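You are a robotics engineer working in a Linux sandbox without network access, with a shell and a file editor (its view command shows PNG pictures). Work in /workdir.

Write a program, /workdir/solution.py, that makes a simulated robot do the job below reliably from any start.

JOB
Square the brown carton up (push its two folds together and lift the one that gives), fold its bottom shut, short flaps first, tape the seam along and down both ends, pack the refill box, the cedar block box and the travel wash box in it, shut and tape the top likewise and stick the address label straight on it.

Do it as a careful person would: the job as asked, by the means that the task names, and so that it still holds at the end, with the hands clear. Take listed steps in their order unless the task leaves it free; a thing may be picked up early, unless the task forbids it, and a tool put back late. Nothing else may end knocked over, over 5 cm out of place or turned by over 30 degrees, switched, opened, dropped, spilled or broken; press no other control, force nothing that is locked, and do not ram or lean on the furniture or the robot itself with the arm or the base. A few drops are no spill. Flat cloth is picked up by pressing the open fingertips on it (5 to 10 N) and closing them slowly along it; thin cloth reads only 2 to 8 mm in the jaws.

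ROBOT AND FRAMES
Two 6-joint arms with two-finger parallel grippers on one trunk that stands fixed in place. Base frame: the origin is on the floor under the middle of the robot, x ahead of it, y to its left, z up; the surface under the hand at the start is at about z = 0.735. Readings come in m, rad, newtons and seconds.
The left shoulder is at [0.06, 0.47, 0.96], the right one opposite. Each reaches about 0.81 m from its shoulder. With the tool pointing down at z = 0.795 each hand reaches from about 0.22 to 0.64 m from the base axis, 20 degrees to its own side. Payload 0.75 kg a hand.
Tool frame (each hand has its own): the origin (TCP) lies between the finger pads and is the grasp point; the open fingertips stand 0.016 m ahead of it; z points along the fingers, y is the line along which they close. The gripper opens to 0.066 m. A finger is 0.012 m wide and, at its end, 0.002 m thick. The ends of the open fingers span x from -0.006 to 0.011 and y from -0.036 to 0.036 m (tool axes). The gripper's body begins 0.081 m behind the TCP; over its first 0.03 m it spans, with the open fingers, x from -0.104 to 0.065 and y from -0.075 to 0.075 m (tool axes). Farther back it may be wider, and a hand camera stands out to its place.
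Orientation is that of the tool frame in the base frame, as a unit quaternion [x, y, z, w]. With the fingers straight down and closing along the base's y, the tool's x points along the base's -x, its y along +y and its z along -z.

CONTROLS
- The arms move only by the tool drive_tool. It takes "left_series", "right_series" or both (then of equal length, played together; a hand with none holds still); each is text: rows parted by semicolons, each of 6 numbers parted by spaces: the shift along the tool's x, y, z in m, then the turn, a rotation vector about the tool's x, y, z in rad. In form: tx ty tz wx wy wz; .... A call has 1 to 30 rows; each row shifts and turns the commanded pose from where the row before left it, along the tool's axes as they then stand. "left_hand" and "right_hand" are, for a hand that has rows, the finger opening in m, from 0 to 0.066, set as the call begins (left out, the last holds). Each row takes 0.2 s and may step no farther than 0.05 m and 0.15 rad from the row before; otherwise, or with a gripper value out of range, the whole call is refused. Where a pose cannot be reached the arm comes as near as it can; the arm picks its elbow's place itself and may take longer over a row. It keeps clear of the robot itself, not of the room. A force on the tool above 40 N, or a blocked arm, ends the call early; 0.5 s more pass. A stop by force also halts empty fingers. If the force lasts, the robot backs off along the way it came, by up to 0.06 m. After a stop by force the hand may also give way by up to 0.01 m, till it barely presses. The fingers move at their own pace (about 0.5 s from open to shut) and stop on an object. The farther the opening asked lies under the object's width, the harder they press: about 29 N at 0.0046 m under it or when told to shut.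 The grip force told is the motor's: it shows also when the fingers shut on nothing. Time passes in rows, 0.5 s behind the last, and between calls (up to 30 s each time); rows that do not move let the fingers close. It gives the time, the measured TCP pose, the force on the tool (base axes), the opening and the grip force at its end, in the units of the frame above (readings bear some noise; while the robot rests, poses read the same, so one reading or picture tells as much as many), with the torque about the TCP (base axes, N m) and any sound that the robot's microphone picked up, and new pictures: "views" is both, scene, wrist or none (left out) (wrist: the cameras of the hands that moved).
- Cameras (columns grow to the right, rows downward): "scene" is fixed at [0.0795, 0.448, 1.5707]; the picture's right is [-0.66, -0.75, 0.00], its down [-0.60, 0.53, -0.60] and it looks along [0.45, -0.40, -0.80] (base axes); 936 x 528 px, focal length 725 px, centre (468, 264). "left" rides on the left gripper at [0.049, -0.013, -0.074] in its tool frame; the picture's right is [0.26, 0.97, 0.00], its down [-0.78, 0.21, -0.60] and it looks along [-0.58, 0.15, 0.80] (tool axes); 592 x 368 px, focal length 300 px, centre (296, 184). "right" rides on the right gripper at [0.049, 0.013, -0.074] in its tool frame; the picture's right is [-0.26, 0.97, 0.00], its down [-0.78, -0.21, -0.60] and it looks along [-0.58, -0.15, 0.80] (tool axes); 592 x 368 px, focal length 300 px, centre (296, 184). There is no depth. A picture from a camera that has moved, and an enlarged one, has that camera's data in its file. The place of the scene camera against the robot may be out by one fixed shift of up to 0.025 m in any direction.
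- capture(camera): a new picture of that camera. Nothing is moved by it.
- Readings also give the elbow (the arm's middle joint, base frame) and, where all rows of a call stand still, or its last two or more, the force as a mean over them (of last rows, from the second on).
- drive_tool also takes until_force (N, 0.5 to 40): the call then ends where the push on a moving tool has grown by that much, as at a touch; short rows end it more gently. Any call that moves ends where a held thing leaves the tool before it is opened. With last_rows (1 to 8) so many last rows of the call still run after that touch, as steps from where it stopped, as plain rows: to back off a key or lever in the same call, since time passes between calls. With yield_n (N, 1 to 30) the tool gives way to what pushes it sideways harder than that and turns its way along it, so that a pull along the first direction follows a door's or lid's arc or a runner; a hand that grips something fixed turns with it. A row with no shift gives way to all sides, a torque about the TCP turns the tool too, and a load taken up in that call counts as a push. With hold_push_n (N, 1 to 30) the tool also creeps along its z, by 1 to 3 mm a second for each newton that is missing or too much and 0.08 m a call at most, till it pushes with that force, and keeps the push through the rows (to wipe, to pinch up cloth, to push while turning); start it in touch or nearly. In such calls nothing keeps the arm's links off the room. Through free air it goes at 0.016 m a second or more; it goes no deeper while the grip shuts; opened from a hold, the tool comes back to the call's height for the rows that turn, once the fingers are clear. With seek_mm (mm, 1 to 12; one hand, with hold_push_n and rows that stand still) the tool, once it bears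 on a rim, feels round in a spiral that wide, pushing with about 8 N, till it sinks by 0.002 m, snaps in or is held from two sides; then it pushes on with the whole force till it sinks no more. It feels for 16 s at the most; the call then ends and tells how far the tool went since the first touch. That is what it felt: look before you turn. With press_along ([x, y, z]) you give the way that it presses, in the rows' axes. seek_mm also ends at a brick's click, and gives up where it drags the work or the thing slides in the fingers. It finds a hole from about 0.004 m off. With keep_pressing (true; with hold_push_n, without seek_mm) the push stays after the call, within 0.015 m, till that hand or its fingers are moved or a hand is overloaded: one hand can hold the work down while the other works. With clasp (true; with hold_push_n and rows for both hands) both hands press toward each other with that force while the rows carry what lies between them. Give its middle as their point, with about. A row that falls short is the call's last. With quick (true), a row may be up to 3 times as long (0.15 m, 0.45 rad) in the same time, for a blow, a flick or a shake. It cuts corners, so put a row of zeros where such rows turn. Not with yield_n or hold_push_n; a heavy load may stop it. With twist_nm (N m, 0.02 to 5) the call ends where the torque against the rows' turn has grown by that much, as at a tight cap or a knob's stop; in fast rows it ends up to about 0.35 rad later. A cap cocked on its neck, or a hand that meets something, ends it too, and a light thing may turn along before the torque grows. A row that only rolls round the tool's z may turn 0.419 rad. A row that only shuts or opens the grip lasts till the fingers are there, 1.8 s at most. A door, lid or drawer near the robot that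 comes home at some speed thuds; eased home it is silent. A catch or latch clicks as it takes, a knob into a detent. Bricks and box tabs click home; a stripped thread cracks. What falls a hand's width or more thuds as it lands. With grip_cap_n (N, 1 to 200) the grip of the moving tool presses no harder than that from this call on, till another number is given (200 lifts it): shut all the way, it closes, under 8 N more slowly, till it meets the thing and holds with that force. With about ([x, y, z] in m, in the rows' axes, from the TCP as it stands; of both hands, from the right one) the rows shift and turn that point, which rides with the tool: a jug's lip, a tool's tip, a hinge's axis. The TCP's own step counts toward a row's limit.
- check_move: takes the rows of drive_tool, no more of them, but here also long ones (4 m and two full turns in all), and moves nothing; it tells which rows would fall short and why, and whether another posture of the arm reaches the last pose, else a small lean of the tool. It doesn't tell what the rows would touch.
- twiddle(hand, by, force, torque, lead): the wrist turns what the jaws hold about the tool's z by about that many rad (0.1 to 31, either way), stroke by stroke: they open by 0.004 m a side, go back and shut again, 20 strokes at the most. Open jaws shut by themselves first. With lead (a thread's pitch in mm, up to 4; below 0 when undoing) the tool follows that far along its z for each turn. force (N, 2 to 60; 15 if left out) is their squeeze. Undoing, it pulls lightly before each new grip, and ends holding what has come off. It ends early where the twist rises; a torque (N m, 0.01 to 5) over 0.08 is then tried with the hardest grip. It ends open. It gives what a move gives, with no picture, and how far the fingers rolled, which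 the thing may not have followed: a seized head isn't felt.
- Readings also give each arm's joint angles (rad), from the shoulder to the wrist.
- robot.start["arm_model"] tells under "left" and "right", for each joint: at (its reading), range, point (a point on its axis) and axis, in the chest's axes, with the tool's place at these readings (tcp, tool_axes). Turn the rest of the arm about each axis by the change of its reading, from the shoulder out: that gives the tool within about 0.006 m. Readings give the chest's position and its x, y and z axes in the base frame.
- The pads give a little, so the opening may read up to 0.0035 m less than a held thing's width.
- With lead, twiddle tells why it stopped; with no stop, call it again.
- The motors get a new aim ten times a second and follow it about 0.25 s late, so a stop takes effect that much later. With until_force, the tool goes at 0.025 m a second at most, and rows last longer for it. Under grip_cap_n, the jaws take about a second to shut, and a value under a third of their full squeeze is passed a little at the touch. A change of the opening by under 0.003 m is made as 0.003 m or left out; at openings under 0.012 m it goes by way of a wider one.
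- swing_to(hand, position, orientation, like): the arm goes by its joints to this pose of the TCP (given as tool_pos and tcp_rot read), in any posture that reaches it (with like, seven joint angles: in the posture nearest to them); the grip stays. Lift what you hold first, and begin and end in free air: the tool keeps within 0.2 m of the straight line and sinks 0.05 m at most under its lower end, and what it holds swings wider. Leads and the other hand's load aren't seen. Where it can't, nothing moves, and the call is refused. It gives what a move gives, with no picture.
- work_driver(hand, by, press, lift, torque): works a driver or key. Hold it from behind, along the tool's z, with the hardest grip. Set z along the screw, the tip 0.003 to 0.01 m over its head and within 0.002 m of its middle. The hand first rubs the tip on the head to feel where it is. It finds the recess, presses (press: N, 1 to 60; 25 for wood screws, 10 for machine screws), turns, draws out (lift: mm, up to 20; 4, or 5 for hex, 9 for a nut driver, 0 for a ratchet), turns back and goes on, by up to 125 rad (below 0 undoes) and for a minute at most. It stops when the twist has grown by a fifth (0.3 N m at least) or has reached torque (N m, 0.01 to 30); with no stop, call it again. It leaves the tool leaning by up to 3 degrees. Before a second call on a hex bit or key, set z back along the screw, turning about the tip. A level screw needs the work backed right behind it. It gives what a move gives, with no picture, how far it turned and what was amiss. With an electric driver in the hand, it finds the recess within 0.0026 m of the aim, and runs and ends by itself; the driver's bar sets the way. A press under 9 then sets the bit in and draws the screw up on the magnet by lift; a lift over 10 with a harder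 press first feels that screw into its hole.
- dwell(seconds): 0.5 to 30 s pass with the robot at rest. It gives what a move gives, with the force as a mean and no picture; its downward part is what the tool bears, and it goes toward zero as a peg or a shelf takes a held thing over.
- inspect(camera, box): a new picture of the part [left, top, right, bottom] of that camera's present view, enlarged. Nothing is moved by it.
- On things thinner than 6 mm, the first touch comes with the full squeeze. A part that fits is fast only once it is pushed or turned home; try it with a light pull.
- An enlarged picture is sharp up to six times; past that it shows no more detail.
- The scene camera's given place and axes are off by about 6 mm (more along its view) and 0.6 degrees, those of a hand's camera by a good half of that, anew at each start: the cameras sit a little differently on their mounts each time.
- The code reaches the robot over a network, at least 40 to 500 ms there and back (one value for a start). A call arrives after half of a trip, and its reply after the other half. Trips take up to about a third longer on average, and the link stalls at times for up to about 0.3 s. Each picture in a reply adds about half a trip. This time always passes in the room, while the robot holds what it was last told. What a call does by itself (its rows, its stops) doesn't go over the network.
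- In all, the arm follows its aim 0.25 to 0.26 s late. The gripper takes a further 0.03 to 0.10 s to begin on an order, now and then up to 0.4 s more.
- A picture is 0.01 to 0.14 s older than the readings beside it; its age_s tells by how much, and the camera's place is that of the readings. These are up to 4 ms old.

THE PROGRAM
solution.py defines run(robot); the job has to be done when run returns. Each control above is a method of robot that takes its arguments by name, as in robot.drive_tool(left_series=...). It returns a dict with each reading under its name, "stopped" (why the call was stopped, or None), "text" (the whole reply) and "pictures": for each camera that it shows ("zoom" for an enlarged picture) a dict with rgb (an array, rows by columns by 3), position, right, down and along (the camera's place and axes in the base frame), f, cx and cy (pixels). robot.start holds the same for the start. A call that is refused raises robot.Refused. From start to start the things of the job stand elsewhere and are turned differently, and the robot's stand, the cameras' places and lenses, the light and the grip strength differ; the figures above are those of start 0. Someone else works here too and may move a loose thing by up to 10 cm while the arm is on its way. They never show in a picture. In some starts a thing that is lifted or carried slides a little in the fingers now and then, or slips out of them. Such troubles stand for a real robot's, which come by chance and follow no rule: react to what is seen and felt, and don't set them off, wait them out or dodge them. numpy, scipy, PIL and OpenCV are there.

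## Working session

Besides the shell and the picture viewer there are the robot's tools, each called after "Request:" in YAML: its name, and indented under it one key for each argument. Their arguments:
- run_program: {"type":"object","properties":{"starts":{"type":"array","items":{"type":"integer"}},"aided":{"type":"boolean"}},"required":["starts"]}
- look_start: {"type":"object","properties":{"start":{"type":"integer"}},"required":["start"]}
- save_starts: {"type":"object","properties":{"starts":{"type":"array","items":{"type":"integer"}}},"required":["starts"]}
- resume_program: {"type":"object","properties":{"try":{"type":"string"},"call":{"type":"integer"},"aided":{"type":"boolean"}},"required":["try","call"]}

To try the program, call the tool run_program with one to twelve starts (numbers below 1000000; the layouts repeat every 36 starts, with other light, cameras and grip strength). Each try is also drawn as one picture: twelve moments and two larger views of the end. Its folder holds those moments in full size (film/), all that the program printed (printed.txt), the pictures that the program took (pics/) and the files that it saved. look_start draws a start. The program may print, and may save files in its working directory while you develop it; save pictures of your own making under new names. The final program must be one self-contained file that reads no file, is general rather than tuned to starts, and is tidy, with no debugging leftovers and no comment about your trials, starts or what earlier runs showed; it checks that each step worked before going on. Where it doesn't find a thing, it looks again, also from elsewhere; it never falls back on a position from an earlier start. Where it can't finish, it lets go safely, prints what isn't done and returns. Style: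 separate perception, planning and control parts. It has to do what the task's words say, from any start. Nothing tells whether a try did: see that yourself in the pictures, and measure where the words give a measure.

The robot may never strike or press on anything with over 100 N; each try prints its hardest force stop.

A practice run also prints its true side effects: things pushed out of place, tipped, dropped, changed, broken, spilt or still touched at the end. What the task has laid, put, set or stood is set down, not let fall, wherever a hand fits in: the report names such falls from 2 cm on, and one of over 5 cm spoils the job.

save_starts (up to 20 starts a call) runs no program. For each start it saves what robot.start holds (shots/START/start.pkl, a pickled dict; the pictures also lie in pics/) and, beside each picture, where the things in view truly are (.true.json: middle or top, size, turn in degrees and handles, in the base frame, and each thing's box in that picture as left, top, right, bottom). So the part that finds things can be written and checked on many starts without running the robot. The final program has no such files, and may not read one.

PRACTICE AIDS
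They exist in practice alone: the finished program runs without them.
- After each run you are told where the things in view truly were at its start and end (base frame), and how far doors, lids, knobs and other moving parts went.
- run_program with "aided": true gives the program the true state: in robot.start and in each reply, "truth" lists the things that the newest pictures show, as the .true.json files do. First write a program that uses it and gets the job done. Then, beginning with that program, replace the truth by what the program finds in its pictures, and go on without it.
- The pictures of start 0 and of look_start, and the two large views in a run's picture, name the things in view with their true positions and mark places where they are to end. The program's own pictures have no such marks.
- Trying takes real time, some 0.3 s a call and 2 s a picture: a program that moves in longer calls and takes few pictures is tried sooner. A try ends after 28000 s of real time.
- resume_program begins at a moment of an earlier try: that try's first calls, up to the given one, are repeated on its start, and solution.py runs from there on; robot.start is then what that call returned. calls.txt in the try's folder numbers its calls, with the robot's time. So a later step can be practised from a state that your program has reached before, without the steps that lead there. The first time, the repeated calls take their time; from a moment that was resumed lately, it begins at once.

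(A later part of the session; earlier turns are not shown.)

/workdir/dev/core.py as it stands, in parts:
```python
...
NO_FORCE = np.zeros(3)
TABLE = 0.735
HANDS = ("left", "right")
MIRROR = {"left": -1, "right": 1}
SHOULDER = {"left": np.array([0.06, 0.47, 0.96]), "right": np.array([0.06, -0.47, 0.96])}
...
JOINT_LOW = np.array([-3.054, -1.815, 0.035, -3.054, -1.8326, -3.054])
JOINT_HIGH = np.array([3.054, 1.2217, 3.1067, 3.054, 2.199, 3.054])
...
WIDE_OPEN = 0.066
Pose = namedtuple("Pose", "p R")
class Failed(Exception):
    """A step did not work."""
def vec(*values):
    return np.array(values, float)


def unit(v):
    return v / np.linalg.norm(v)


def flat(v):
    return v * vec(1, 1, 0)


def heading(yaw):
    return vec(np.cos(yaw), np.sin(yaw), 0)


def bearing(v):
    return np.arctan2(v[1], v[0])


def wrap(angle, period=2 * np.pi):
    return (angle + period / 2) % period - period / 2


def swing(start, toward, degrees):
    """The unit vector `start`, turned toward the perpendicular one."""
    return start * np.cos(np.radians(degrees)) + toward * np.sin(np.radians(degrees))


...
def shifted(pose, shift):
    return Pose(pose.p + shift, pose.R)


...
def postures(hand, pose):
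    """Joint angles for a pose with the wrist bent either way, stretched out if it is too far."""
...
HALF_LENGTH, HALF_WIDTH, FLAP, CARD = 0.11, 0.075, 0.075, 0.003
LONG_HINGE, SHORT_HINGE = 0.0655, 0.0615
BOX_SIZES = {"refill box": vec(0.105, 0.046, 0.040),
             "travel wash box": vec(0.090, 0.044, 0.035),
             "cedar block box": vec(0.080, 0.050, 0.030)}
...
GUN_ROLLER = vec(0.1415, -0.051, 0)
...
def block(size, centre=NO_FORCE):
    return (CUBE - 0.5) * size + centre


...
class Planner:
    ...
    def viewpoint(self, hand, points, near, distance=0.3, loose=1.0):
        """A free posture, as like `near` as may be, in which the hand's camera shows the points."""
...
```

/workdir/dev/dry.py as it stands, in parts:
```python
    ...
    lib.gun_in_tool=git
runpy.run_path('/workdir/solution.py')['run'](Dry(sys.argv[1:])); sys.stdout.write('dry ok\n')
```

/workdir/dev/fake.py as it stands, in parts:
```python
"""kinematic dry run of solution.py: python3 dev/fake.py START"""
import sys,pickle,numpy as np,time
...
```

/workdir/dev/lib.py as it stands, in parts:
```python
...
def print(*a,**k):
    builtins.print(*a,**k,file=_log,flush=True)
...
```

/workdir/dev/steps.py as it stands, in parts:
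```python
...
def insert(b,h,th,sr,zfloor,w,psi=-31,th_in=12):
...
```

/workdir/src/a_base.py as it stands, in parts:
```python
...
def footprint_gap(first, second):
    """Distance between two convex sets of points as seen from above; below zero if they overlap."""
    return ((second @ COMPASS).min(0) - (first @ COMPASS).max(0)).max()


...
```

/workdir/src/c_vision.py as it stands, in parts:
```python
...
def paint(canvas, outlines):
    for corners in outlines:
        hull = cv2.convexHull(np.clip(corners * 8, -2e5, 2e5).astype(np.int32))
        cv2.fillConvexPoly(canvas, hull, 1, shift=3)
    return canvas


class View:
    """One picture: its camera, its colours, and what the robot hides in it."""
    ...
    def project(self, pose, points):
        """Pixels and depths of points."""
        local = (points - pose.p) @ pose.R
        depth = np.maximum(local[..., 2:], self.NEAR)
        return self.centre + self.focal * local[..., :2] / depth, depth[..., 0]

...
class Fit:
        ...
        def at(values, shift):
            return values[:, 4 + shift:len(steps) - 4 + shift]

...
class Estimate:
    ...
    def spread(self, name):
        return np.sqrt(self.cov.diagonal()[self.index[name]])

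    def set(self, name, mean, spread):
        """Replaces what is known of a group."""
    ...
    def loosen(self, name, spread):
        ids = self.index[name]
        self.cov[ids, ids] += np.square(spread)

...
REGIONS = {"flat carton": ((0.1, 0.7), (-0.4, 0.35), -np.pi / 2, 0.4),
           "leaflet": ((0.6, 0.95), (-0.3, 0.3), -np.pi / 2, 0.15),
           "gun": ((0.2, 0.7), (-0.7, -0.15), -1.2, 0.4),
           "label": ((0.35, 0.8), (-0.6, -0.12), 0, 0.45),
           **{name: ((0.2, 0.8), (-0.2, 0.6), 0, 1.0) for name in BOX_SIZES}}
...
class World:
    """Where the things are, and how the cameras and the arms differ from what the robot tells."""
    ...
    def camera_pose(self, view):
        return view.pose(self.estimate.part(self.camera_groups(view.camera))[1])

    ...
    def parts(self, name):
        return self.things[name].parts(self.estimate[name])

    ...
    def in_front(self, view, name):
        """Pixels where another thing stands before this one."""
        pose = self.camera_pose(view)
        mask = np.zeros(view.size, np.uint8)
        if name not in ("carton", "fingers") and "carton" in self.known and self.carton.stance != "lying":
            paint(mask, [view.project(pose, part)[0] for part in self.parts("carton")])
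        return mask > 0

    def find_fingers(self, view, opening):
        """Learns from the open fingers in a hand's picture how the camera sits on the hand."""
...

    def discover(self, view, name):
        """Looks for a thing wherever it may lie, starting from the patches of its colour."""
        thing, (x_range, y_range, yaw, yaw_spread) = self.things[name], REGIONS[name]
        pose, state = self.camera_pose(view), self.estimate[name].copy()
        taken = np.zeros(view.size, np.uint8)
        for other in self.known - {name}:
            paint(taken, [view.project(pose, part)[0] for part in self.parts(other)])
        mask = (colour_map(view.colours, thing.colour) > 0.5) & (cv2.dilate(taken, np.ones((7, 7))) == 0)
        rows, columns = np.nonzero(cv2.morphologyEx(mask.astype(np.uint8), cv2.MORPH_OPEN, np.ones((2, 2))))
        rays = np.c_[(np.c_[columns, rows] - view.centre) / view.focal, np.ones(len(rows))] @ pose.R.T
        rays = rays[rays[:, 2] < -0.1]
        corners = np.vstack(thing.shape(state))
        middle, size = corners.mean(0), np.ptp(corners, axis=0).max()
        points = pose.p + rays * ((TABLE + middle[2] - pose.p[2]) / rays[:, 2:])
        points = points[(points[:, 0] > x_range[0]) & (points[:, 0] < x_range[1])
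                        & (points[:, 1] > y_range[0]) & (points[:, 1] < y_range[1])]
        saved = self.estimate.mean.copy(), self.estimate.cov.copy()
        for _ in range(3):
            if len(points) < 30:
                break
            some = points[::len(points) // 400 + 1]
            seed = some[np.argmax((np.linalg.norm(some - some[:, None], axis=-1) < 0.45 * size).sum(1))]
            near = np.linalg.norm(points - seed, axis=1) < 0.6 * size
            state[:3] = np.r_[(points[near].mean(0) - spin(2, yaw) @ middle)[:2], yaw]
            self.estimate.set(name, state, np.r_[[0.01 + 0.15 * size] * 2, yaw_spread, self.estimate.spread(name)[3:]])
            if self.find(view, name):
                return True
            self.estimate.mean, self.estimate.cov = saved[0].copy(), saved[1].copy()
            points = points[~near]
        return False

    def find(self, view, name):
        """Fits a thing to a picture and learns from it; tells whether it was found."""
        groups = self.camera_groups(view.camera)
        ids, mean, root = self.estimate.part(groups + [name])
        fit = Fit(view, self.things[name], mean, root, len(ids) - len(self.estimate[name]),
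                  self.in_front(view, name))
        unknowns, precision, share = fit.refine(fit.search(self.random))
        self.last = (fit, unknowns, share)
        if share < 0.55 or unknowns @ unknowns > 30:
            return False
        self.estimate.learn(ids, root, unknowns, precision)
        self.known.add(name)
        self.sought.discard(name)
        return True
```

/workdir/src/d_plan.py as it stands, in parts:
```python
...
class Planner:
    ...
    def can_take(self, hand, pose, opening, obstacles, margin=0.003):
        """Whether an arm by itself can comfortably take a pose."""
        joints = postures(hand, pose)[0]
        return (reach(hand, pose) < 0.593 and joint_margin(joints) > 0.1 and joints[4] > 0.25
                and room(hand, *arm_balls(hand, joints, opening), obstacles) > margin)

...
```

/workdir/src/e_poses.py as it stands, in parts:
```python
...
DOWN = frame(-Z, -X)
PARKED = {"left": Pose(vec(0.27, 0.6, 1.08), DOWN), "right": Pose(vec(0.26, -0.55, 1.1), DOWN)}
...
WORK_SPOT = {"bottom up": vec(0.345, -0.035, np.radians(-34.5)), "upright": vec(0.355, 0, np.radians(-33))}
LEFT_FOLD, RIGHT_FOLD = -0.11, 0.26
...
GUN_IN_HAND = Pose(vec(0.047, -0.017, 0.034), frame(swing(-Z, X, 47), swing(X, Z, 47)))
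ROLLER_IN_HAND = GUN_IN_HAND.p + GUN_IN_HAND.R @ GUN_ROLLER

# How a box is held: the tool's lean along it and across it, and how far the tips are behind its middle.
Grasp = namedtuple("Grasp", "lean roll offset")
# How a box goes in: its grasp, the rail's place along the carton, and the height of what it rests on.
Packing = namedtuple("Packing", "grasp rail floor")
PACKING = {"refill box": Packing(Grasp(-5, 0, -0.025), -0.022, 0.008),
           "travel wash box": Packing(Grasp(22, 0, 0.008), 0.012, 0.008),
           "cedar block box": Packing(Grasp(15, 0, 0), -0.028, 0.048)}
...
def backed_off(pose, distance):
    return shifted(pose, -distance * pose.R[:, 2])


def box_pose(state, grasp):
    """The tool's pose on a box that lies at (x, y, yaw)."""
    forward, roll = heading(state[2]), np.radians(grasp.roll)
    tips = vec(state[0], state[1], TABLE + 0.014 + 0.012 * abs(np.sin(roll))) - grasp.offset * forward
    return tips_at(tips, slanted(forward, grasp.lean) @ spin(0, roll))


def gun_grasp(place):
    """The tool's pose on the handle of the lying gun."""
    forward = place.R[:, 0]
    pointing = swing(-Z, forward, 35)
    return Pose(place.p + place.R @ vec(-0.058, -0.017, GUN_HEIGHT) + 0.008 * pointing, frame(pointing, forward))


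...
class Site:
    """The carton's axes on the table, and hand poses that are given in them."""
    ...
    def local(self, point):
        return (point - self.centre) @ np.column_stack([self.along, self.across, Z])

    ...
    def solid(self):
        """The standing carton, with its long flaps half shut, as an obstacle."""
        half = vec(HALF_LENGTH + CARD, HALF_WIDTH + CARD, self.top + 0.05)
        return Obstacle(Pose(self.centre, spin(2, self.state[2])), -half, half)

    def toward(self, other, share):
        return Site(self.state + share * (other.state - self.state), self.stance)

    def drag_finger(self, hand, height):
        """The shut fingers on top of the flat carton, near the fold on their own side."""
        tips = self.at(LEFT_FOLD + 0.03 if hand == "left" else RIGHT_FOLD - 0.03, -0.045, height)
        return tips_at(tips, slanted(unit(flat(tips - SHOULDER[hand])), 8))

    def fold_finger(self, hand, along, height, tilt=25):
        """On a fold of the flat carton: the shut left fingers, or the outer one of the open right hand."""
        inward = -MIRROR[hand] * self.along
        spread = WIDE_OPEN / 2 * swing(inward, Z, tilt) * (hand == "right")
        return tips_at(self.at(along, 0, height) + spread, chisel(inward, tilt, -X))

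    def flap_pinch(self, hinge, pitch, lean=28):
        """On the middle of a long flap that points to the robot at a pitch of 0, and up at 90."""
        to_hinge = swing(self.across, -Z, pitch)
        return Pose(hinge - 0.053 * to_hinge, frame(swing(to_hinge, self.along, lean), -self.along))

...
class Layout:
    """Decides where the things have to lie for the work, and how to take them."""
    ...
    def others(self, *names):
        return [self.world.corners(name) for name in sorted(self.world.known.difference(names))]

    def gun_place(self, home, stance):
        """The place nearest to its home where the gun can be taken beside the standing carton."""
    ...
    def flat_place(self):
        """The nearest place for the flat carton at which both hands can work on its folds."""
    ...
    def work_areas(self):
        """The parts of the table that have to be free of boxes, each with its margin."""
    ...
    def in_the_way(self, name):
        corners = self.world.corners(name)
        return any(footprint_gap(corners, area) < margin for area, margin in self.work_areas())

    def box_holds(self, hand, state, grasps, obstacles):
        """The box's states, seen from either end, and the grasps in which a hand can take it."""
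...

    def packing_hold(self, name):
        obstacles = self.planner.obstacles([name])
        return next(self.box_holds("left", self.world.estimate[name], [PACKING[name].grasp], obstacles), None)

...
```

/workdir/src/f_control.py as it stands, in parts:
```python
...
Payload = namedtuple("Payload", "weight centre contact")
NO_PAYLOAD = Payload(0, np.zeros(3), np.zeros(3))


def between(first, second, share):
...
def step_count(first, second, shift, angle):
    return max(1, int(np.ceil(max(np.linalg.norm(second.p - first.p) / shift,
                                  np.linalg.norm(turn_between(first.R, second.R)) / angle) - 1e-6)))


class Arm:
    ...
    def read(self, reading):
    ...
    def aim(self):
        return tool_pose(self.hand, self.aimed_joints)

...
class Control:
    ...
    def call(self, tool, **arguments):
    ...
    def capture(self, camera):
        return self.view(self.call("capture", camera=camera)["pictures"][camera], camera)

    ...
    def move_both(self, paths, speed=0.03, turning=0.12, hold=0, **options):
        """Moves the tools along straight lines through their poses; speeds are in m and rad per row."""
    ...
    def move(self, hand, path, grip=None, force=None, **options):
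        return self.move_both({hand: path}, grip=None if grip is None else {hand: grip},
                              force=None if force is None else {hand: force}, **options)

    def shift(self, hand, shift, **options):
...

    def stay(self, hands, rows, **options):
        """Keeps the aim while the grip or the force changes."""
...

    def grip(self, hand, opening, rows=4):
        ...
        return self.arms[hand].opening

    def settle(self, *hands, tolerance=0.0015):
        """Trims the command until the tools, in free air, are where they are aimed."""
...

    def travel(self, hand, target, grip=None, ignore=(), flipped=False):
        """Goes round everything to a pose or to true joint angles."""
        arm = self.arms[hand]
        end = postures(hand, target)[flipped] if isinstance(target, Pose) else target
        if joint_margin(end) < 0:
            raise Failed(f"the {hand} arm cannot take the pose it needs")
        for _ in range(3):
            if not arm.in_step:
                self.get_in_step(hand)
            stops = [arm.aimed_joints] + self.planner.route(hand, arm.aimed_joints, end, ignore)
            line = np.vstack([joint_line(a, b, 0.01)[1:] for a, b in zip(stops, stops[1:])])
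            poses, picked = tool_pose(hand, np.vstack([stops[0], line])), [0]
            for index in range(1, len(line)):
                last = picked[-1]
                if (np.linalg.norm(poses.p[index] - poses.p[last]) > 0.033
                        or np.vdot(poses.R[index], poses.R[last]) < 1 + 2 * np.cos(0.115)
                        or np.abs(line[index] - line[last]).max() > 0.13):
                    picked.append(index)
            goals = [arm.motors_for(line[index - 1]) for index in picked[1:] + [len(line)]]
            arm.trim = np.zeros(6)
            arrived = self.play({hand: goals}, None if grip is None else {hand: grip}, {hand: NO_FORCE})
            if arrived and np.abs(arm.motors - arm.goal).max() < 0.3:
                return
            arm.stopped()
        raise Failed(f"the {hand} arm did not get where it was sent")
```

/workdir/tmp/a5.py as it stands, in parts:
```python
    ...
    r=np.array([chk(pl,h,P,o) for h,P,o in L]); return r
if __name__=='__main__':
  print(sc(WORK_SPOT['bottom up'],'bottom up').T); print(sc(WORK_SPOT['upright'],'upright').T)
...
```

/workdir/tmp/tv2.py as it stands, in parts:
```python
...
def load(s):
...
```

```bash
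cd /workdir; python3 - <<'EOF'
s=open('/workdir/src/e_poses.py').read()
a=s.index('    def packing_hold(self, name):')
s=s[:a]+'''    def packing_obstacles(self, name):
        if "carton" in self.world.known:
            return self.planner.obstacles([name])
        return self.planner.obstacles([name, "flat carton"]) + [Site(WORK_SPOT["upright"], "upright").solid()]

    def packing_hold(self, name):
        return next(self.box_holds("left", self.world.estimate[name], [PACKING[name].grasp],
                                   self.packing_obstacles(name)), None)

    def moving_hold(self, name):
        """The hand, the box's state and the grasp for carrying it elsewhere."""
        obstacles = self.planner.obstacles([name])
        for hand in HANDS:
            for end, grasp in self.box_holds(hand, self.world.estimate[name], MOVING_GRASPS, obstacles):
                return hand, end, grasp
        raise Failed(f"no hand can take the {name}")

    def box_place(self, name, hand, state, grasp):
        """A free place for a box: one to pack it from, or one to pass it on to the left hand."""
        obstacles, box = self.planner.obstacles([name]), self.world.things[name]
        if hand == "left":
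            areas = self.work_areas() + [(corners, 0.04) for corners in self.others(name, "flat carton")]
            next_grasps, next_obstacles = [PACKING[name].grasp], self.packing_obstacles(name)
        else:
            areas = [(corners, 0.005) for corners in self.others(name)]
            next_grasps, next_obstacles = MOVING_GRASPS[::3], obstacles
        places = [vec(*place) for place in itertools.product(
            np.arange(0.3, 0.61, 0.02), np.arange(-0.1, 0.51, 0.02), np.radians(np.arange(-120, 121, 15)))]
        for place in sorted(places, key=lambda place: np.linalg.norm(place[:2] - state[:2])
                            + 0.05 * abs(wrap(place[2] - state[2]))):
            corners, with_spare = box.corners(place), place + 0.02 * unit(flat(place - SHOULDER["left"]))
            if (corners[:, 0].min() > 0.26
                    and all(footprint_gap(corners, area) > margin + 0.015 for area, margin in areas)
                    and all(self.planner.can_take(hand, shifted(box_pose(place, grasp), lift * Z), WIDE_OPEN, obstacles)
                            for lift in (0, 0.06))
                    and any(self.box_holds("left", with_spare, next_grasps, next_obstacles))):
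                return place
        raise Failed(f"there is no free place for the {name}")


'''
s=s.replace('''# How a box goes in''','''MOVING_GRASPS = sorted((Grasp(lean, roll, 0) for lean in range(0, 56, 5) for roll in range(-20, 21, 5)),
                       key=lambda grasp: abs(grasp.lean - 15) + 2.5 * abs(grasp.roll))
# How a box goes in''')
open('/workdir/src/e_poses.py','w').write(s)

s=open('/workdir/src/c_vision.py').read()
s=s.replace('''    def discover(self, view, name):
        """Looks for a thing wherever it may lie, starting from the patches of its colour."""
        thing, (x_range, y_range, yaw, yaw_spread) = self.things[name], REGIONS[name]
        pose, state = self.camera_pose(view), self.estimate[name].copy()
''','''    def shown(self, view, name):
        """The share of a thing that should show; one that fills half of the picture counts as whole."""
        pose = self.camera_pose(view)
        outlines = [pixels for pixels, depth in (view.project(pose, part) for part in self.parts(name))
                    if depth.max() > View.NEAR]
        if not outlines:
            return 0
        areas = [cv2.contourArea(cv2.convexHull(pixels.astype(np.float32))) for pixels in [np.vstack(outlines)] + outlines]
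        free = paint(np.zeros(view.size, np.uint8), outlines) & (view.robot == 0) & ~self.in_front(view, name)
        return free.sum() / max(min(areas[0], sum(areas[1:]), 0.5 * free.size), 1)

    def see(self, view, name):
        """Finds a thing where it is expected, or else anywhere in the picture."""
        if name in self.known:
            shown = self.shown(view, name)
            if shown > 0.25 and self.find(view, name):
                return True
            if shown < 0.5:
                return False
        return self.discover(view, name)

    def discover(self, view, name):
        """Looks for a thing wherever it may lie, starting from the patches of its colour."""
        thing, pose, state = self.things[name], self.camera_pose(view), self.estimate[name].copy()
        x_range, y_range, yaw, yaw_spread = REGIONS.get(name) or (
            state[0] + vec(-0.25, 0.25), state[1] + vec(-0.25, 0.25), state[2], 0.3)
''')
s=s.replace('''        saved = self.estimate.mean.copy(), self.estimate.cov.copy()
''','''        saved = self.estimate.mean.copy(), self.estimate.cov.copy(), set(self.known), set(self.sought)
''')
s=s.replace('''            if self.find(view, name):
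                return True
            self.estimate.mean, self.estimate.cov = saved[0].copy(), saved[1].copy()
''','''            if self.find(view, name) and self.shown(view, name) > 0.5:
                return True
            self.estimate.mean, self.estimate.cov, self.known, self.sought = copy.deepcopy(saved)
''')
s=s.replace("        self.last = (fit, unknowns, share)\n","        dev_fit(self, name, fit, unknowns, share)\n")
open('/workdir/src/c_vision.py','w').write(s)

s=open('/workdir/src/f_control.py').read()
s=s.replace('''    def travel(self''','''    def touch_down(self, hands, most=0.02):
        """Lowers tools in short steps until each stays behind its aim, and then aims at that height."""
        def lag(hand):
            return self.arms[hand].pose.p[2] - self.arms[hand].aim.p[2]

        for _ in range(int(most / 0.002)):
            free = [hand for hand in hands if lag(hand) < 0.0028]
            if not free:
                self.move_both({hand: shifted(self.arms[hand].aim, lag(hand) * Z) for hand in hands})
                return
            self.move_both({hand: shifted(self.arms[hand].aim, -0.002 * Z) for hand in free})
        raise Failed("the hand found nothing to touch")

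    def travel(self''')
s+='''class Eyes:
    """Takes pictures, from other places if need be, and brings the estimate up to date."""

    def __init__(self, control):
        self.control, self.world, self.planner = control, control.world, control.planner
        self.random = np.random.default_rng(3)

    def examine(self, view, names):
        found = {name for name in names if self.world.see(view, name)}
        dev_seen(self.world, view, names, found)
        return found

    def zoom(self, points):
        """An enlarged scene picture that shows the points."""
        view = self.control.view(self.control.robot.start["pictures"]["scene"], "scene")
        pixels = view.project(self.world.camera_pose(view), points)[0]
        size = vec(*view.size[::-1])
        half = size * np.clip(((np.ptp(pixels, axis=0) + 40) / size).max(), 0.2, 0.99) / 2
        middle = np.clip((pixels.min(0) + pixels.max(0)) / 2, half, size - half - 1)
        box = [int(value) for value in np.r_[middle - half, middle + half]]
        return self.control.view(self.control.call("inspect", camera="scene", box=box)["pictures"]["zoom"], "scene")

    def glance(self, hand, name):
        """Looks at a thing from where the hand is, and trusts this picture over the earlier ones."""
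        self.world.estimate.loosen(name, np.r_[0.002, 0.002, 0.01, np.zeros(len(self.world.estimate[name]) - 3)])
        return bool(self.examine(self.control.capture(hand), [name]))

    def visit(self, hand, points, names, roam=0.0, distance=0.3):
        """Looks at a place from near the present posture or, with `roam`, from a varied one."""
        near = self.control.arms[hand].joints
        if roam or near[4] < 0:
            tips = flat(0.6 * points.mean(0) + 0.4 * SHOULDER[hand]) + 1.02 * Z
            near = postures(hand, Pose(tips, DOWN))[0]
            near = near + roam * self.random.uniform(-1, 1, 6) * vec(0.3, 0.3, 0.4, 1.2, 0.6, 2)
        near = np.clip(near, JOINT_LOW + 0.3, JOINT_HIGH - 0.3)
        near[4] = max(near[4], 0.3)
        self.control.travel(hand, self.planner.viewpoint(hand, points, near, distance, 1 + roam))
        self.control.stay([hand], 1)
        return self.examine(self.control.capture(hand), names)

    def locate(self, name, hand):
        """Finds a thing again with a hand's camera; it need not be where it was."""
        for attempt in range(6):
            corners = self.world.corners(name)
            points = corners[::len(corners) // 24 + 1]
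            if attempt:
                self.examine(self.control.capture("scene"), [name])
                self.world.estimate.loosen(name, self.world.estimate.spread(name) + 0.003 * attempt)
            if self.visit(hand, points, [name], min(attempt / 2, 1), 0.3 + 0.03 * attempt):
                return
        raise Failed(f"the {name} is not to be found")


'''
open('/workdir/src/f_control.py','w').write(s)
EOF
cat > src/g_steps.py <<'EOF'
# ----------------------------------------------------------------------------
# The job
# ----------------------------------------------------------------------------
SURVEY_SPOTS = {"right": [(0.42, -0.4), (0.56, -0.3), (0.42, -0.08), (0.5, -0.25), (0.55, -0.05)],
                "left": [(0.42, 0.3), (0.55, 0.15), (0.4, 0.05), (0.55, 0.33), (0.55, 0.0)]}
# Heights over the table at which the left and the right fingertip are tried on the folds.
FOLD_HEIGHTS = [(0.0022, 0.0087), (0.0022, 0.0072), (0.0037, 0.0087), (0.0022, 0.0102), (0.001, 0.0072),
                (0.0037, 0.0072), (0.001, 0.0087), (0.0037, 0.0102)]


class Workbench:
    """What all steps share: the robot, the estimate of the things, and the plainest moves."""

    def __init__(self, robot):
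        self.world = World()
        self.estimate = self.world.estimate
        self.control = Control(robot, self.world)
        self.arms, self.planner = self.control.arms, self.control.planner
        self.eyes = Eyes(self.control)
        self.layout = Layout(self.world, self.planner)
        self.gun_home = None

    def site(self, name="carton"):
        return Site(self.estimate[name], self.world.carton.stance)

    def park(self, hand):
        self.control.travel(hand, PARKED[hand])

    def approach(self, hand, name, pose_for, **options):
        """Brings a hand to a pose that goes by a thing, and looks from there whether the thing is still in place."""
        doubted = False
        for _ in range(5):
            wanted = pose_for()
            self.control.travel(hand, wanted, **options)
            self.control.stay([hand], 1)
            if not (self.eyes.glance(hand, name) or doubted):
                self.eyes.locate(name, hand)
                doubted = np.linalg.norm(pose_for().p - wanted.p) < 0.015
            elif step_count(wanted, pose_for(), 0.02, 0.15) == 1:
                self.control.move(hand, pose_for())
                self.control.settle(hand)
                return
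        raise Failed(f"the {name} does not stay in one place")

    def expect_carton(self, stance, place, shear, flaps, spread):
        self.world.carton.stance = stance
        self.estimate.set("carton", np.r_[place, np.radians(np.r_[shear, flaps])],
                          np.r_[spread, spread, 5 * spread, 0.07, np.full(4, 0.01)])
        self.world.known.add("carton")


class Survey(Workbench):
    def survey(self):
        """Finds all things, and learns the errors of the arms and the cameras from how they show."""
        pictures = self.control.robot.start["pictures"]
        for hand in HANDS:
            self.world.find_fingers(self.control.view(pictures[hand], hand), self.arms[hand].opening)
        self.eyes.examine(self.control.view(pictures["scene"], "scene"), REGIONS)
        square = block(vec(0.2, 0.26, 0))[::2]
        for round_ in range(3):
            self.park("left")
            for hand, spots in SURVEY_SPOTS.items():
                for spot in spots:
                    self.eyes.visit(hand, square + vec(*spot, TABLE), REGIONS, 1, 0.33 + 0.04 * round_)
                self.park(hand)
            self.eyes.examine(self.control.capture("scene"), REGIONS)
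            if self.world.sought <= {"leaflet"}:
                self.gun_home = self.estimate["gun"].copy()
                return
        raise Failed("not found: " + ", ".join(sorted(self.world.sought)))


class Handling(Workbench):
    """Taking up and setting down the boxes and the gun."""

    def holds(self, hand, width):
        return abs(self.arms[hand].opening - width + 0.001) < 0.005

    def take_box(self, name, hand, end, grasp):
        """Takes a box and lifts it a little; tells whether it is in the hand."""
        arm, control, size = self.arms[hand], self.control, BOX_SIZES[name]
        known_at = self.estimate[name].copy()

        def state():
            return np.r_[self.estimate[name][:2], end[2] + wrap(self.estimate[name][2] - end[2], np.pi)]

        control.travel(hand, shifted(box_pose(end, grasp), 0.06 * Z), grip=WIDE_OPEN)
        control.stay([hand], 1)
        if not self.eyes.glance(hand, name):
            self.eyes.locate(name, hand)
            control.travel(hand, shifted(box_pose(end, grasp), 0.06 * Z))
        if np.linalg.norm(vec(1, 1, 0.1) * (state() - end)) > 0.015:
            return False
        pose = box_pose(state(), grasp)
        control.move(hand, shifted(pose, 0.04 * Z))
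        control.settle(hand)
        if control.move(hand, pose, speed=0.015):
            control.settle(hand)
            control.grip(hand, 0)
        dev("box", name, grasp, arm.opening, arm.pose.p - pose.p, self.estimate[name] - known_at)
        if self.holds(hand, size[1]):
            control.move(hand, shifted(pose, 0.06 * Z), speed=0.015)
        if not self.holds(hand, size[1]):
            control.grip(hand, WIDE_OPEN)
            control.move(hand, shifted(pose, 0.07 * Z))
            self.estimate.loosen(name, [0.015, 0.015, 0.3])
            self.eyes.locate(name, hand)
            return False
        middle, forward = vec(*state()[:2], TABLE + size[2] / 2), heading(state()[2])
        arm.held = [np.r_[(middle + side * (size[0] / 2 - 0.025) * forward - pose.p) @ pose.R, 0.033]
                    for side in (-1, 0, 1)]
        self.world.known.discard(name)
        return True

    def move_box(self, name):
        """Carries a box to a free place; it may also find it elsewhere than it was thought to be."""
        hand, end, grasp = self.layout.moving_hold(name)
        place = self.layout.box_place(name, hand, end, grasp)
        if not self.take_box(name, hand, end, grasp):
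            return
        pose, control = box_pose(place, grasp), self.control
        control.travel(hand, shifted(pose, 0.06 * Z))
        control.settle(hand)
        control.move(hand, shifted(pose, -0.001 * Z), speed=0.012)
        control.grip(hand, WIDE_OPEN, 3)
        self.arms[hand].held = ()
        self.estimate.set(name, place, [0.004, 0.004, 0.05])
        self.world.known.add(name)
        control.move(hand, shifted(pose, 0.06 * Z), hold=1)
        if not self.eyes.glance(hand, name):
            self.eyes.locate(name, hand)
        if hand == "right":
            self.park(hand)

    def take_gun(self):
        arm, control = self.arms["right"], self.control
        for _ in range(4):
            self.approach("right", "gun", lambda: shifted(gun_grasp(self.world.place("gun")), 0.06 * Z), grip=0.055)
            pose = gun_grasp(self.world.place("gun"))
            if control.move("right", pose, speed=0.02):
                control.settle("right")
                control.grip("right", 0, 5)
            dev("gun", arm.opening, arm.pose.p - pose.p)
            if self.holds("right", GUN_HANDLE):
                self.world.known.discard("gun")
                arm.payload, arm.held = GUN_PAYLOAD, GUN_BALLS
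                return pose
            control.grip("right", 0.055)
            control.move("right", shifted(pose, 0.06 * Z))
            self.estimate.loosen("gun", [0.01, 0.01, 0.1])
        raise Failed("the tape gun could not be taken")

    def lay_gun(self, state):
        """Lowers the gun from over its place and lets go of it."""
        arm, control = self.arms["right"], self.control
        pose = gun_grasp(self.world.things["gun"].pose(state))
        control.move("right", shifted(pose, 0.05 * Z), speed=0.02)
        control.settle("right")
        arm.payload = GUN_PAYLOAD._replace(weight=2)
        control.move("right", pose, speed=0.008)
        arm.payload, arm.held = NO_PAYLOAD, ()
        control.grip("right", 0.055)
        self.estimate.set("gun", state, [0.008, 0.008, 0.06])
        self.world.known.add("gun")
        control.move("right", shifted(pose, 0.06 * Z), hold=1)
        self.eyes.locate("gun", "right")

    def make_room(self):
        """Clears the places where the carton is going to be worked on."""
        place = self.layout.gun_place(self.gun_home, "bottom up")
        if np.linalg.norm(place - self.gun_home) > 1e-3:
            self.control.move("right", shifted(self.take_gun(), 0.05 * Z), speed=0.02)
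            self.lay_gun(place)
            self.park("right")
        for _ in range(10):
            names = [name for name in BOX_SIZES if self.layout.in_the_way(name) or not self.layout.packing_hold(name)]
            if not names:
                return
            self.move_box(min(names, key=lambda name: np.linalg.norm(self.world.place(name).p - SHOULDER["left"])))
        raise Failed("the boxes could not be moved out of the way")


class Erecting(Workbench):
    """From the flat carton to one that stands bottom up."""

    def draw_carton_near(self):
        """Slides the flat carton under two fingertips to where both hands can work on its folds."""
        control = self.control
        for _ in range(4):
            if np.linalg.norm(vec(1, 1, 0.2) * (self.layout.flat_place() - self.estimate["flat carton"])) < 0.016:
                return
            for hand in HANDS:
                self.approach(hand, "flat carton", lambda: self.site("flat carton").drag_finger(hand, 0.07), grip=0)
            here, there = self.site("flat carton"), Site(self.layout.flat_place())
            control.move_both({hand: here.drag_finger(hand, 0.018) for hand in HANDS}, speed=0.02)
            control.touch_down(HANDS)
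            height = {hand: self.arms[hand].tips[2] - TABLE for hand in HANDS}
            control.stay(HANDS, 2, force={hand: -6 * Z for hand in HANDS})
            control.move_both({hand: [here.toward(there, share).drag_finger(hand, height[hand])
                                      for share in (0.25, 0.5, 0.75, 1, 1.1)] for hand in HANDS}, speed=0.01)
            dev("drag", there.state - here.state, height, [arm.pose.p - arm.aim.p for arm in self.arms.values()])
            control.stay(HANDS, 1, force={hand: NO_FORCE for hand in HANDS})
            control.move_both({hand: there.drag_finger(hand, 0.09) for hand in HANDS}, hold=1)
            self.estimate.set("flat carton", there.state, [0.02, 0.02, 0.1])
            if not all([self.eyes.glance(hand, "flat carton") for hand in HANDS]):
                self.eyes.locate("flat carton", "left")
        raise Failed("the flat carton could not be drawn within reach")

    def square_up(self):
        control, outside = self.control, {"left": LEFT_FOLD - 0.018, "right": RIGHT_FOLD + 0.016}
        for heights in FOLD_HEIGHTS:
            self.draw_carton_near()
            for hand, opening in (("left", 0), ("right", WIDE_OPEN)):
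                self.approach(hand, "flat carton", grip=opening,
                              pose_for=lambda: self.site("flat carton").fold_finger(hand, outside[hand], 0.06))
            site = self.site("flat carton")
            control.move_both({hand: site.fold_finger(hand, outside[hand], 0.007) for hand in HANDS}, speed=0.02)
            control.settle(*HANDS)
            control.touch_down(HANDS)
            table = {hand: self.on_fold(site, hand)[2] for hand in HANDS}
            dev("table", table)
            if self.open_folds(site, {hand: table[hand] + height for hand, height in zip(HANDS, heights)}):
                self.work_folds(site, table)
                break
            control.stay(HANDS, 3, force={hand: NO_FORCE for hand in HANDS})
            control.move_both({hand: [site.fold_finger(hand, outside[hand] + 0.01 * MIRROR[hand], height)
                                      for height in (0.01, 0.06)] for hand in HANDS}, speed=0.01)
            self.estimate.loosen("flat carton", [0.01, 0.01, 0.05])
        else:
            raise Failed("the carton's folds did not give")
        self.world.known.discard("flat carton")
        self.expect_carton("lying", np.r_[site.at(0.145, 0, 0)[:2], site.state[2]], 85, [0] * 4, 0.015)
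        self.park("right")
        self.eyes.locate("carton", "left")
        if abs(np.degrees(self.estimate["carton"][3]) - 87) > 14:
            raise Failed("the carton did not stay square")

    def on_fold(self, site, hand):
        """Where the fingertip that works on a fold is, in the carton's axes."""
        arm = self.arms[hand]
        outer = arm.pose.R[:, 1] * np.sign(arm.pose.R[:, 1] @ site.along)
        return site.local(arm.tips + WIDE_OPEN / 2 * outer * (hand == "right"))

    def open_folds(self, site, height):
        """Pushes the folds together and lifts the right one; tells whether it gave."""
        control = self.control

        def push(force, way):
            return {"left": force * unit(way), "right": -force * unit(way)}

        def gap():
            return np.linalg.norm(self.on_fold(site, "right") - self.on_fold(site, "left"))

        control.move_both({"left": site.fold_finger("left", LEFT_FOLD - 0.014, height["left"]),
                           "right": site.fold_finger("right", RIGHT_FOLD + 0.012, height["right"])}, speed=0.005)
        control.settle(*HANDS, tolerance=0.0007)
        control.move_both({"left": site.fold_finger("left", LEFT_FOLD - 0.002, height["left"]),
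                           "right": site.fold_finger("right", RIGHT_FOLD, height["right"])}, speed=0.005)
        control.stay(HANDS, 4, force=push(10, site.along))
        shut = gap()
        dev("pressed", shut, [self.on_fold(site, hand) - height[hand] * Z for hand in HANDS])
        control.move("right", site.fold_finger("right", RIGHT_FOLD - 0.003, height["right"] + 0.04), speed=0.005)
        for force in (14, 18, 22, 25):
            control.stay(HANDS, 7, force=push(force, site.along + 0.11 * Z))
            dev("push", force, shut - gap(), [self.on_fold(site, hand) - height[hand] * Z for hand in HANDS])
            if shut - gap() > 0.004:
                return shut - gap() < 0.04
        return False

    def work_folds(self, site, table):
        """Opens the tube and folds it well past square, so that it springs back to square."""
        control, side = self.control, 2 * HALF_WIDTH

        def right(angle, corner=RIGHT_FOLD, above=0.003):
            edge = side * swing(X, Z, angle)
            return site.fold_finger("right", corner + edge[0], table["right"] + above + edge[2])

        for angles, force, down in (((20, 25, 30), 11, 0), (range(35, 61, 5), 9, 0), (range(65, 86, 5), 6, 0),
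                                    ((90, 96), 5, 7)):
            corners = [RIGHT_FOLD - side * max(np.cos(np.radians(angle)), 0) for angle in angles]
            way = unit(2 * HALF_LENGTH * site.along + side * swing(site.along, Z, angles[-1]))
            control.move_both({"left": [site.fold_finger("left", corner - 0.222, table["left"] + 0.0025, max(25, angle - 48))
                                        for angle, corner in zip(angles, corners)],
                               "right": [right(angle, corner) for angle, corner in zip(angles, corners)]},
                              speed=0.012, force={"left": force * way, "right": -force * way - down * Z})
            dev("open", angles[-1], [arm.pose.p - arm.aim.p for arm in self.arms.values()], truth=True)
        control.move("left", [site.fold_finger("left", *stop) for stop in ((-0.01, 0.02, 48), (-0.09, 0.1, 40), (-0.14, 0.2, 25))],
                     force=NO_FORCE)
        control.move("right", [right(angle) for angle in range(100, 121, 5)], speed=0.01, force=-3 * site.along - 8 * Z)
        control.move("right", [right(angle) for angle in (125, 130, 135, 140, 142)], speed=0.01, force=-site.along - 5 * Z)
        dev("over", self.arms["right"].pose.p - self.arms["right"].aim.p, truth=True)
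        control.move("right", [right(angle, above=0.008) for angle in range(142, 84, -5)], speed=0.01, force=NO_FORCE)
        control.shift("right", 0.08 * Z + 0.04 * site.along)

    def flap_hinge(self):
        """The middle of the hinge of the upper long bottom flap of the lying carton."""
        corner = 2 * HALF_WIDTH * swing(X, Z, np.degrees(self.estimate["carton"][3]))
        return self.site().at(corner[0], -LONG_HINGE, corner[2] + 1.5 * CARD)

    def stand_up(self):
        """Takes the lying carton by a bottom flap and stands it bottom up on the work spot."""
        control, arm = self.control, self.arms["left"]
        for _ in range(4):
            self.approach("left", "carton", grip=WIDE_OPEN,
                          pose_for=lambda: backed_off(self.site().flap_pinch(self.flap_hinge() - 0.012 * Z, 15), 0.06))
            here, hinge = self.site(), self.flap_hinge()
            control.move("left", here.flap_pinch(hinge - 0.012 * Z, 15), speed=0.02)
            control.move("left", here.flap_pinch(hinge, 15), grip=0, hold=5)
            dev("pinch", arm.opening, arm.squeeze, truth=True)
            if 0.001 < arm.opening < 0.007:
                break
            control.grip("left", WIDE_OPEN)
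            control.move("left", backed_off(arm.aim, 0.06))
            self.estimate.loosen("carton", [0.01, 0.01, 0.05, 0.05, 0, 0, 0, 0])
        else:
            raise Failed("the carton's flap could not be taken")
        there, shear = Site(WORK_SPOT["bottom up"], "bottom up"), np.degrees(self.estimate["carton"][3])
        standing = there.at(HALF_WIDTH * np.cos(np.radians(shear)), HALF_WIDTH + CARD / 2, there.long_hinge)
        path = [here.toward(there, share).flap_pinch(flat(hinge + share * (standing - hinge)) + (TABLE + height) * Z, pitch)
                for share, height, pitch in ((0, 0.265, 42), (0.5, 0.28, 60), (1, 0.28, 80), (1, 0.27, 97), (1, 0.226, 97))]
        control.move("left", path, speed=0.015, turning=0.08)
        control.move("left", there.flap_pinch(standing, 90), speed=0.005)
        dev("stood", arm.opening, arm.pose.p - arm.aim.p)
        control.grip("left", 0.03)
        control.move("left", backed_off(arm.aim, 0.06))
        self.expect_carton("bottom up", there.state, shear, [0] * 4, 0.012)
        self.eyes.locate("carton", "left")


EOF
cat > src/z_job.py <<'EOF'
class Job(Survey, Handling, Erecting):
    def steps(self):
        return [("find the things", self.survey),
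                ("make room for the carton", self.make_room),
                ("square the carton up", self.square_up),
                ("stand the carton bottom up", self.stand_up)]


def run(robot):
    job = Job(robot)
    for name, step in job.steps():
        step()
EOF
python3 - <<'EOF'
s=open('/workdir/src/f_control.py').read()
s=s.replace('''NO_PAYLOAD = Payload(0, np.zeros(3), np.zeros(3))
''','''NO_PAYLOAD = Payload(0, np.zeros(3), np.zeros(3))
GUN_PAYLOAD = Payload(5, GUN_IN_HAND.p + 0.01 * GUN_IN_HAND.R[:, 0], ROLLER_IN_HAND)
''')
open('/workdir/src/f_control.py','w').write(s)
s=open('/workdir/src/e_poses.py').read()
s=s.replace('''ROLLER_IN_HAND = GUN_IN_HAND.p + GUN_IN_HAND.R @ GUN_ROLLER
''','''ROLLER_IN_HAND = GUN_IN_HAND.p + GUN_IN_HAND.R @ GUN_ROLLER
GUN_BALLS = [np.r_[GUN_IN_HAND.p + GUN_IN_HAND.R @ vec(x, y, 0), radius] for x, y, radius in (
    (0.035, 0.01, 0.062), (0.1, -0.02, 0.042), (0.135, -0.045, 0.036), (-0.125, -0.017, 0.03))]
GUN_HANDLE = 0.023
''')
open('/workdir/src/e_poses.py','w').write(s)
EOF
cat > build.py <<'EOF'
"""build.py final | build.py dev [to=STEP] [resume=RUN:STEP] [test=FILE] [pics=1]"""
import glob,sys,re,os,pickle
def source(upto='z',dev=False):
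    s=''.join(open(f).read() for f in sorted(glob.glob('/workdir/src/[a-z]_*.py')) if f.split('/')[-1][0]<=upto).rstrip()+'\n'
    return s if dev else re.sub(r'(?m)^ *dev(_\w+)?\(.*\n','',s)
if __name__=='__main__':
    s=source(); open('/workdir/dev/core.py','w').write(s)
    if sys.argv[1]=='dev':
        o=dict(a.split('=') for a in sys.argv[2:])
        s=source(dev=True)+f'\n\nOPT={o!r}\n'+open('/workdir/dev/shim.py').read()
        if 'test' in o: s+='\n'+open(o['test']).read()
        if 'resume' in o:
            r,k=o['resume'].split(':'); print('resume',r,'call',open(f'/workdir/runs/{r}/state{k}.txt').read())
    open('/workdir/solution.py','w').write(s)
    compile(s,'solution.py','exec'); print('built',len(s.split('\n')),'lines')
EOF
cat > dev/shim.py <<'EOF'
# ---- development only ----
import builtins, pickle, os, sys, time, traceback
np.set_printoptions(precision=4,suppress=True,linewidth=220)
_log=open('log.txt','w') if 'runs' in os.getcwd() else None
def log(*a): builtins.print(*a,file=_log,flush=True)
class Spy:
    def __init__(s,robot,n=0):
        s.robot=robot; s.start=robot.start; s.Refused=robot.Refused; s.n=n; s.truth={}; s.t=0; s.take(robot.start)
    def take(s,r):
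        s.t=r.get('time',s.t)
        for t in r.get('truth') or []: s.truth[t['name'].replace('brown carton','c')]=dict(t,at=s.n)
    def __getattr__(s,name):
        if name.startswith('__'): raise AttributeError(name)
        def f(**k):
            r=getattr(s.robot,name)(**k); s.n+=1; s.take(r)
            if r.get('stopped') and 'was asked' not in r['stopped']: log('   STOP',s.n,r['stopped'][:90])
            for l in r['text'].split('\n'):
                if 'reach' in l or ('heard' in l and set(l.split('heard: ')[1].split(', '))!={'rip'}): log('   !!',s.n,l[:170])
            return r
        return f
SPY=None; JOB=None; FITS=[]
def fmt(v):
    if isinstance(v,dict): return ' '.join(fmt(x) for x in v.values())
    if isinstance(v,(list,tuple)): return ' '.join(fmt(x) for x in v)
    if isinstance(v,np.ndarray): return '['+' '.join(fmt(x) for x in v)+']'
    if isinstance(v,(float,np.floating)): return '%.1f'%(v*1000) if abs(v)<0.6 else '%.3g'%v
    return str(v)
def cstate():
    o=[]
    for n,t in SPY.truth.items():
        if t['at']!=SPY.n: continue
        if n=='c': o.append(f"C{t['centre']} y{t['yaw']:.0f} t{t['tilt']}")
        elif n.startswith('c ') and 'now' in t and abs(t['now'])>0.5 and n not in('c back wall','c right wall'): o.append(''.join(w[0] for w in n.split()[1:])+f"={t['now']:.0f}")
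    return ' '.join(sorted(o))
def dev(*a,truth=False):
    if truth and SPY.truth: SPY.capture(camera='scene')
    log(SPY.n,fmt(list(a)),cstate() if truth else '')
def dev_fit(w,name,fit,u,share): FITS.append((name,fit,u,share))
TN={'flat carton':'c','leaflet':'carton leaflet','gun':'red tape gun','label':'address label'}
def true_state(w,name):
    T=SPY.truth; fresh=lambda k: k in T and T[k]['at']==SPY.n
    if name=='carton' and w.carton.stance!='lying':
        for a,b in (('c','c back wall'),('c front top flap','c back top flap'),('c front bottom flap','c back bottom flap'),('c left wall','c right wall')):
            if fresh(a) and fresh(b):
                k='pivot' if 'flap' in a else 'centre'; A,B=vec(*T[a].get(k,T[a]['centre'])),vec(*T[b].get(k,T[b]['centre']))
                return np.r_[(A+B)[:2]/2,np.radians(T['c']['yaw']) if fresh('c') else bearing(B-A) if 'left' in a else w.estimate[name][2]]
        return None
    k='c' if name=='carton' else TN.get(name,name)
    if fresh(k): return np.r_[T[k]['centre'][:2],np.radians(T[k]['yaw']+90*(name=='label'))]
def dev_seen(w,view,names,found):
    o=[]
    for n in names:
        f=[x for x in FITS if x[0]==n]
        if not f: continue
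        t=true_state(w,n) if n in found else None; e=''
        if t is not None: d=w.estimate[n][:3]-t; e='(%.0f %.0f %.0f)'%(d[0]*1000,d[1]*1000,np.degrees(wrap(d[2],np.pi)))
        if n=='carton' and n in found: e+=' '+str(np.degrees(w.estimate[n][3:]).round().astype(int))
        o.append(f"{n[:3]}{'' if n in found else '?'}{'*'*(len(f)-1)} {f[-1][3]:.2f}{e}")
    log(SPY.n,'  see',view.camera[0],' '.join(o) or f'none {list(names)[:1]}')
    if FITS and _log:
        sys.path.insert(0,'/workdir/dev'); im=np.clip(view.rgb,0,255).astype(np.uint8).copy()
        for n,fit,u,share in FITS:
            for part in np.split(fit.corners(u)[0],fit.cuts): cv2.polylines(im,[cv2.convexHull(np.clip(part,-9e3,9e3).astype(np.int32))],True,(0,255,0) if n in found else (255,0,255),1)
        os.makedirs('fits',exist_ok=True); cv2.imwrite(f'fits/{SPY.n:04d}_{view.camera}.jpg',im[...,::-1])
    FITS.clear()
class Pk(pickle.Pickler):
    def persistent_id(s,o):
        if o is SPY: return 'SPY'
        if isinstance(o,type) and globals().get(o.__name__) is o: return o.__name__
class Un(pickle.Unpickler):
    def persistent_load(s,k): return globals()[k]
def run(robot):
    global SPY,JOB
    SPY=Spy(robot); first=0
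    if 'resume' in OPT:
        r,k=OPT['resume'].split(':'); first=int(k)+1
        JOB,SPY.n,tr,pics=Un(open(f'/workdir/runs/{r}/state{k}.pkl','rb')).load(); SPY.truth=dict(tr,**SPY.truth); SPY.start=dict(SPY.start,pictures=pics)
    else: JOB=Job(SPY)
    steps=JOB.steps()
    if 'test' in globals(): steps=test(JOB,steps)
    for k,(name,step) in list(enumerate(steps))[first:int(OPT.get('to',99))+1]:
        t=time.process_time()
        try: step()
        except Exception as e:
            log('FAILED',k,name,repr(e),'' if isinstance(e,Failed) else traceback.format_exc()[-900:]); print('FAILED',k,name,repr(e))
            if 'giveup' in OPT: JOB.give_up()
            return
        log(f'=== {k} {name} done: call {SPY.n} t {SPY.t:.0f} cpu {time.process_time()-t:.0f}')
        if _log: Pk(open(f'state{k}.pkl','wb')).dump((JOB,SPY.n,SPY.truth,SPY.start['pictures'])); open(f'state{k}.txt','w').write(str(SPY.n))
    print('ALL DONE')
EOF
python3 tmp/a7.py | grep -E "^(4|26|12) "; python3 build.py dev; python3 -m pyflakes dev/core.py 2>&1 | head
```

```text
4 drag (0.07 0.04 -17) [442, 374] ref l (15, 0) (0.38 0.30 -75) | pack FAIL there is no free place for the travel wash box (0.61 -0.08 91) FAIL there is no free place for the travel wash box (0.61 -0.08 91) 3s
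12 drag (0.02 0.00 0) [395, 387] ref l (15, 0) (0.50 0.32 -90) tra l (50, 0) (0.32 0.26 -90) | pack 0s
26 gun (0.00 -0.00 4) (0.00 -0.00 0) drag (-0.01 0.00 0) [396, 458] | pack tra l (15, -20) (0.60 0.18 -75) 0s
built 1883 lines
python3.13: No module named pyflakes
```

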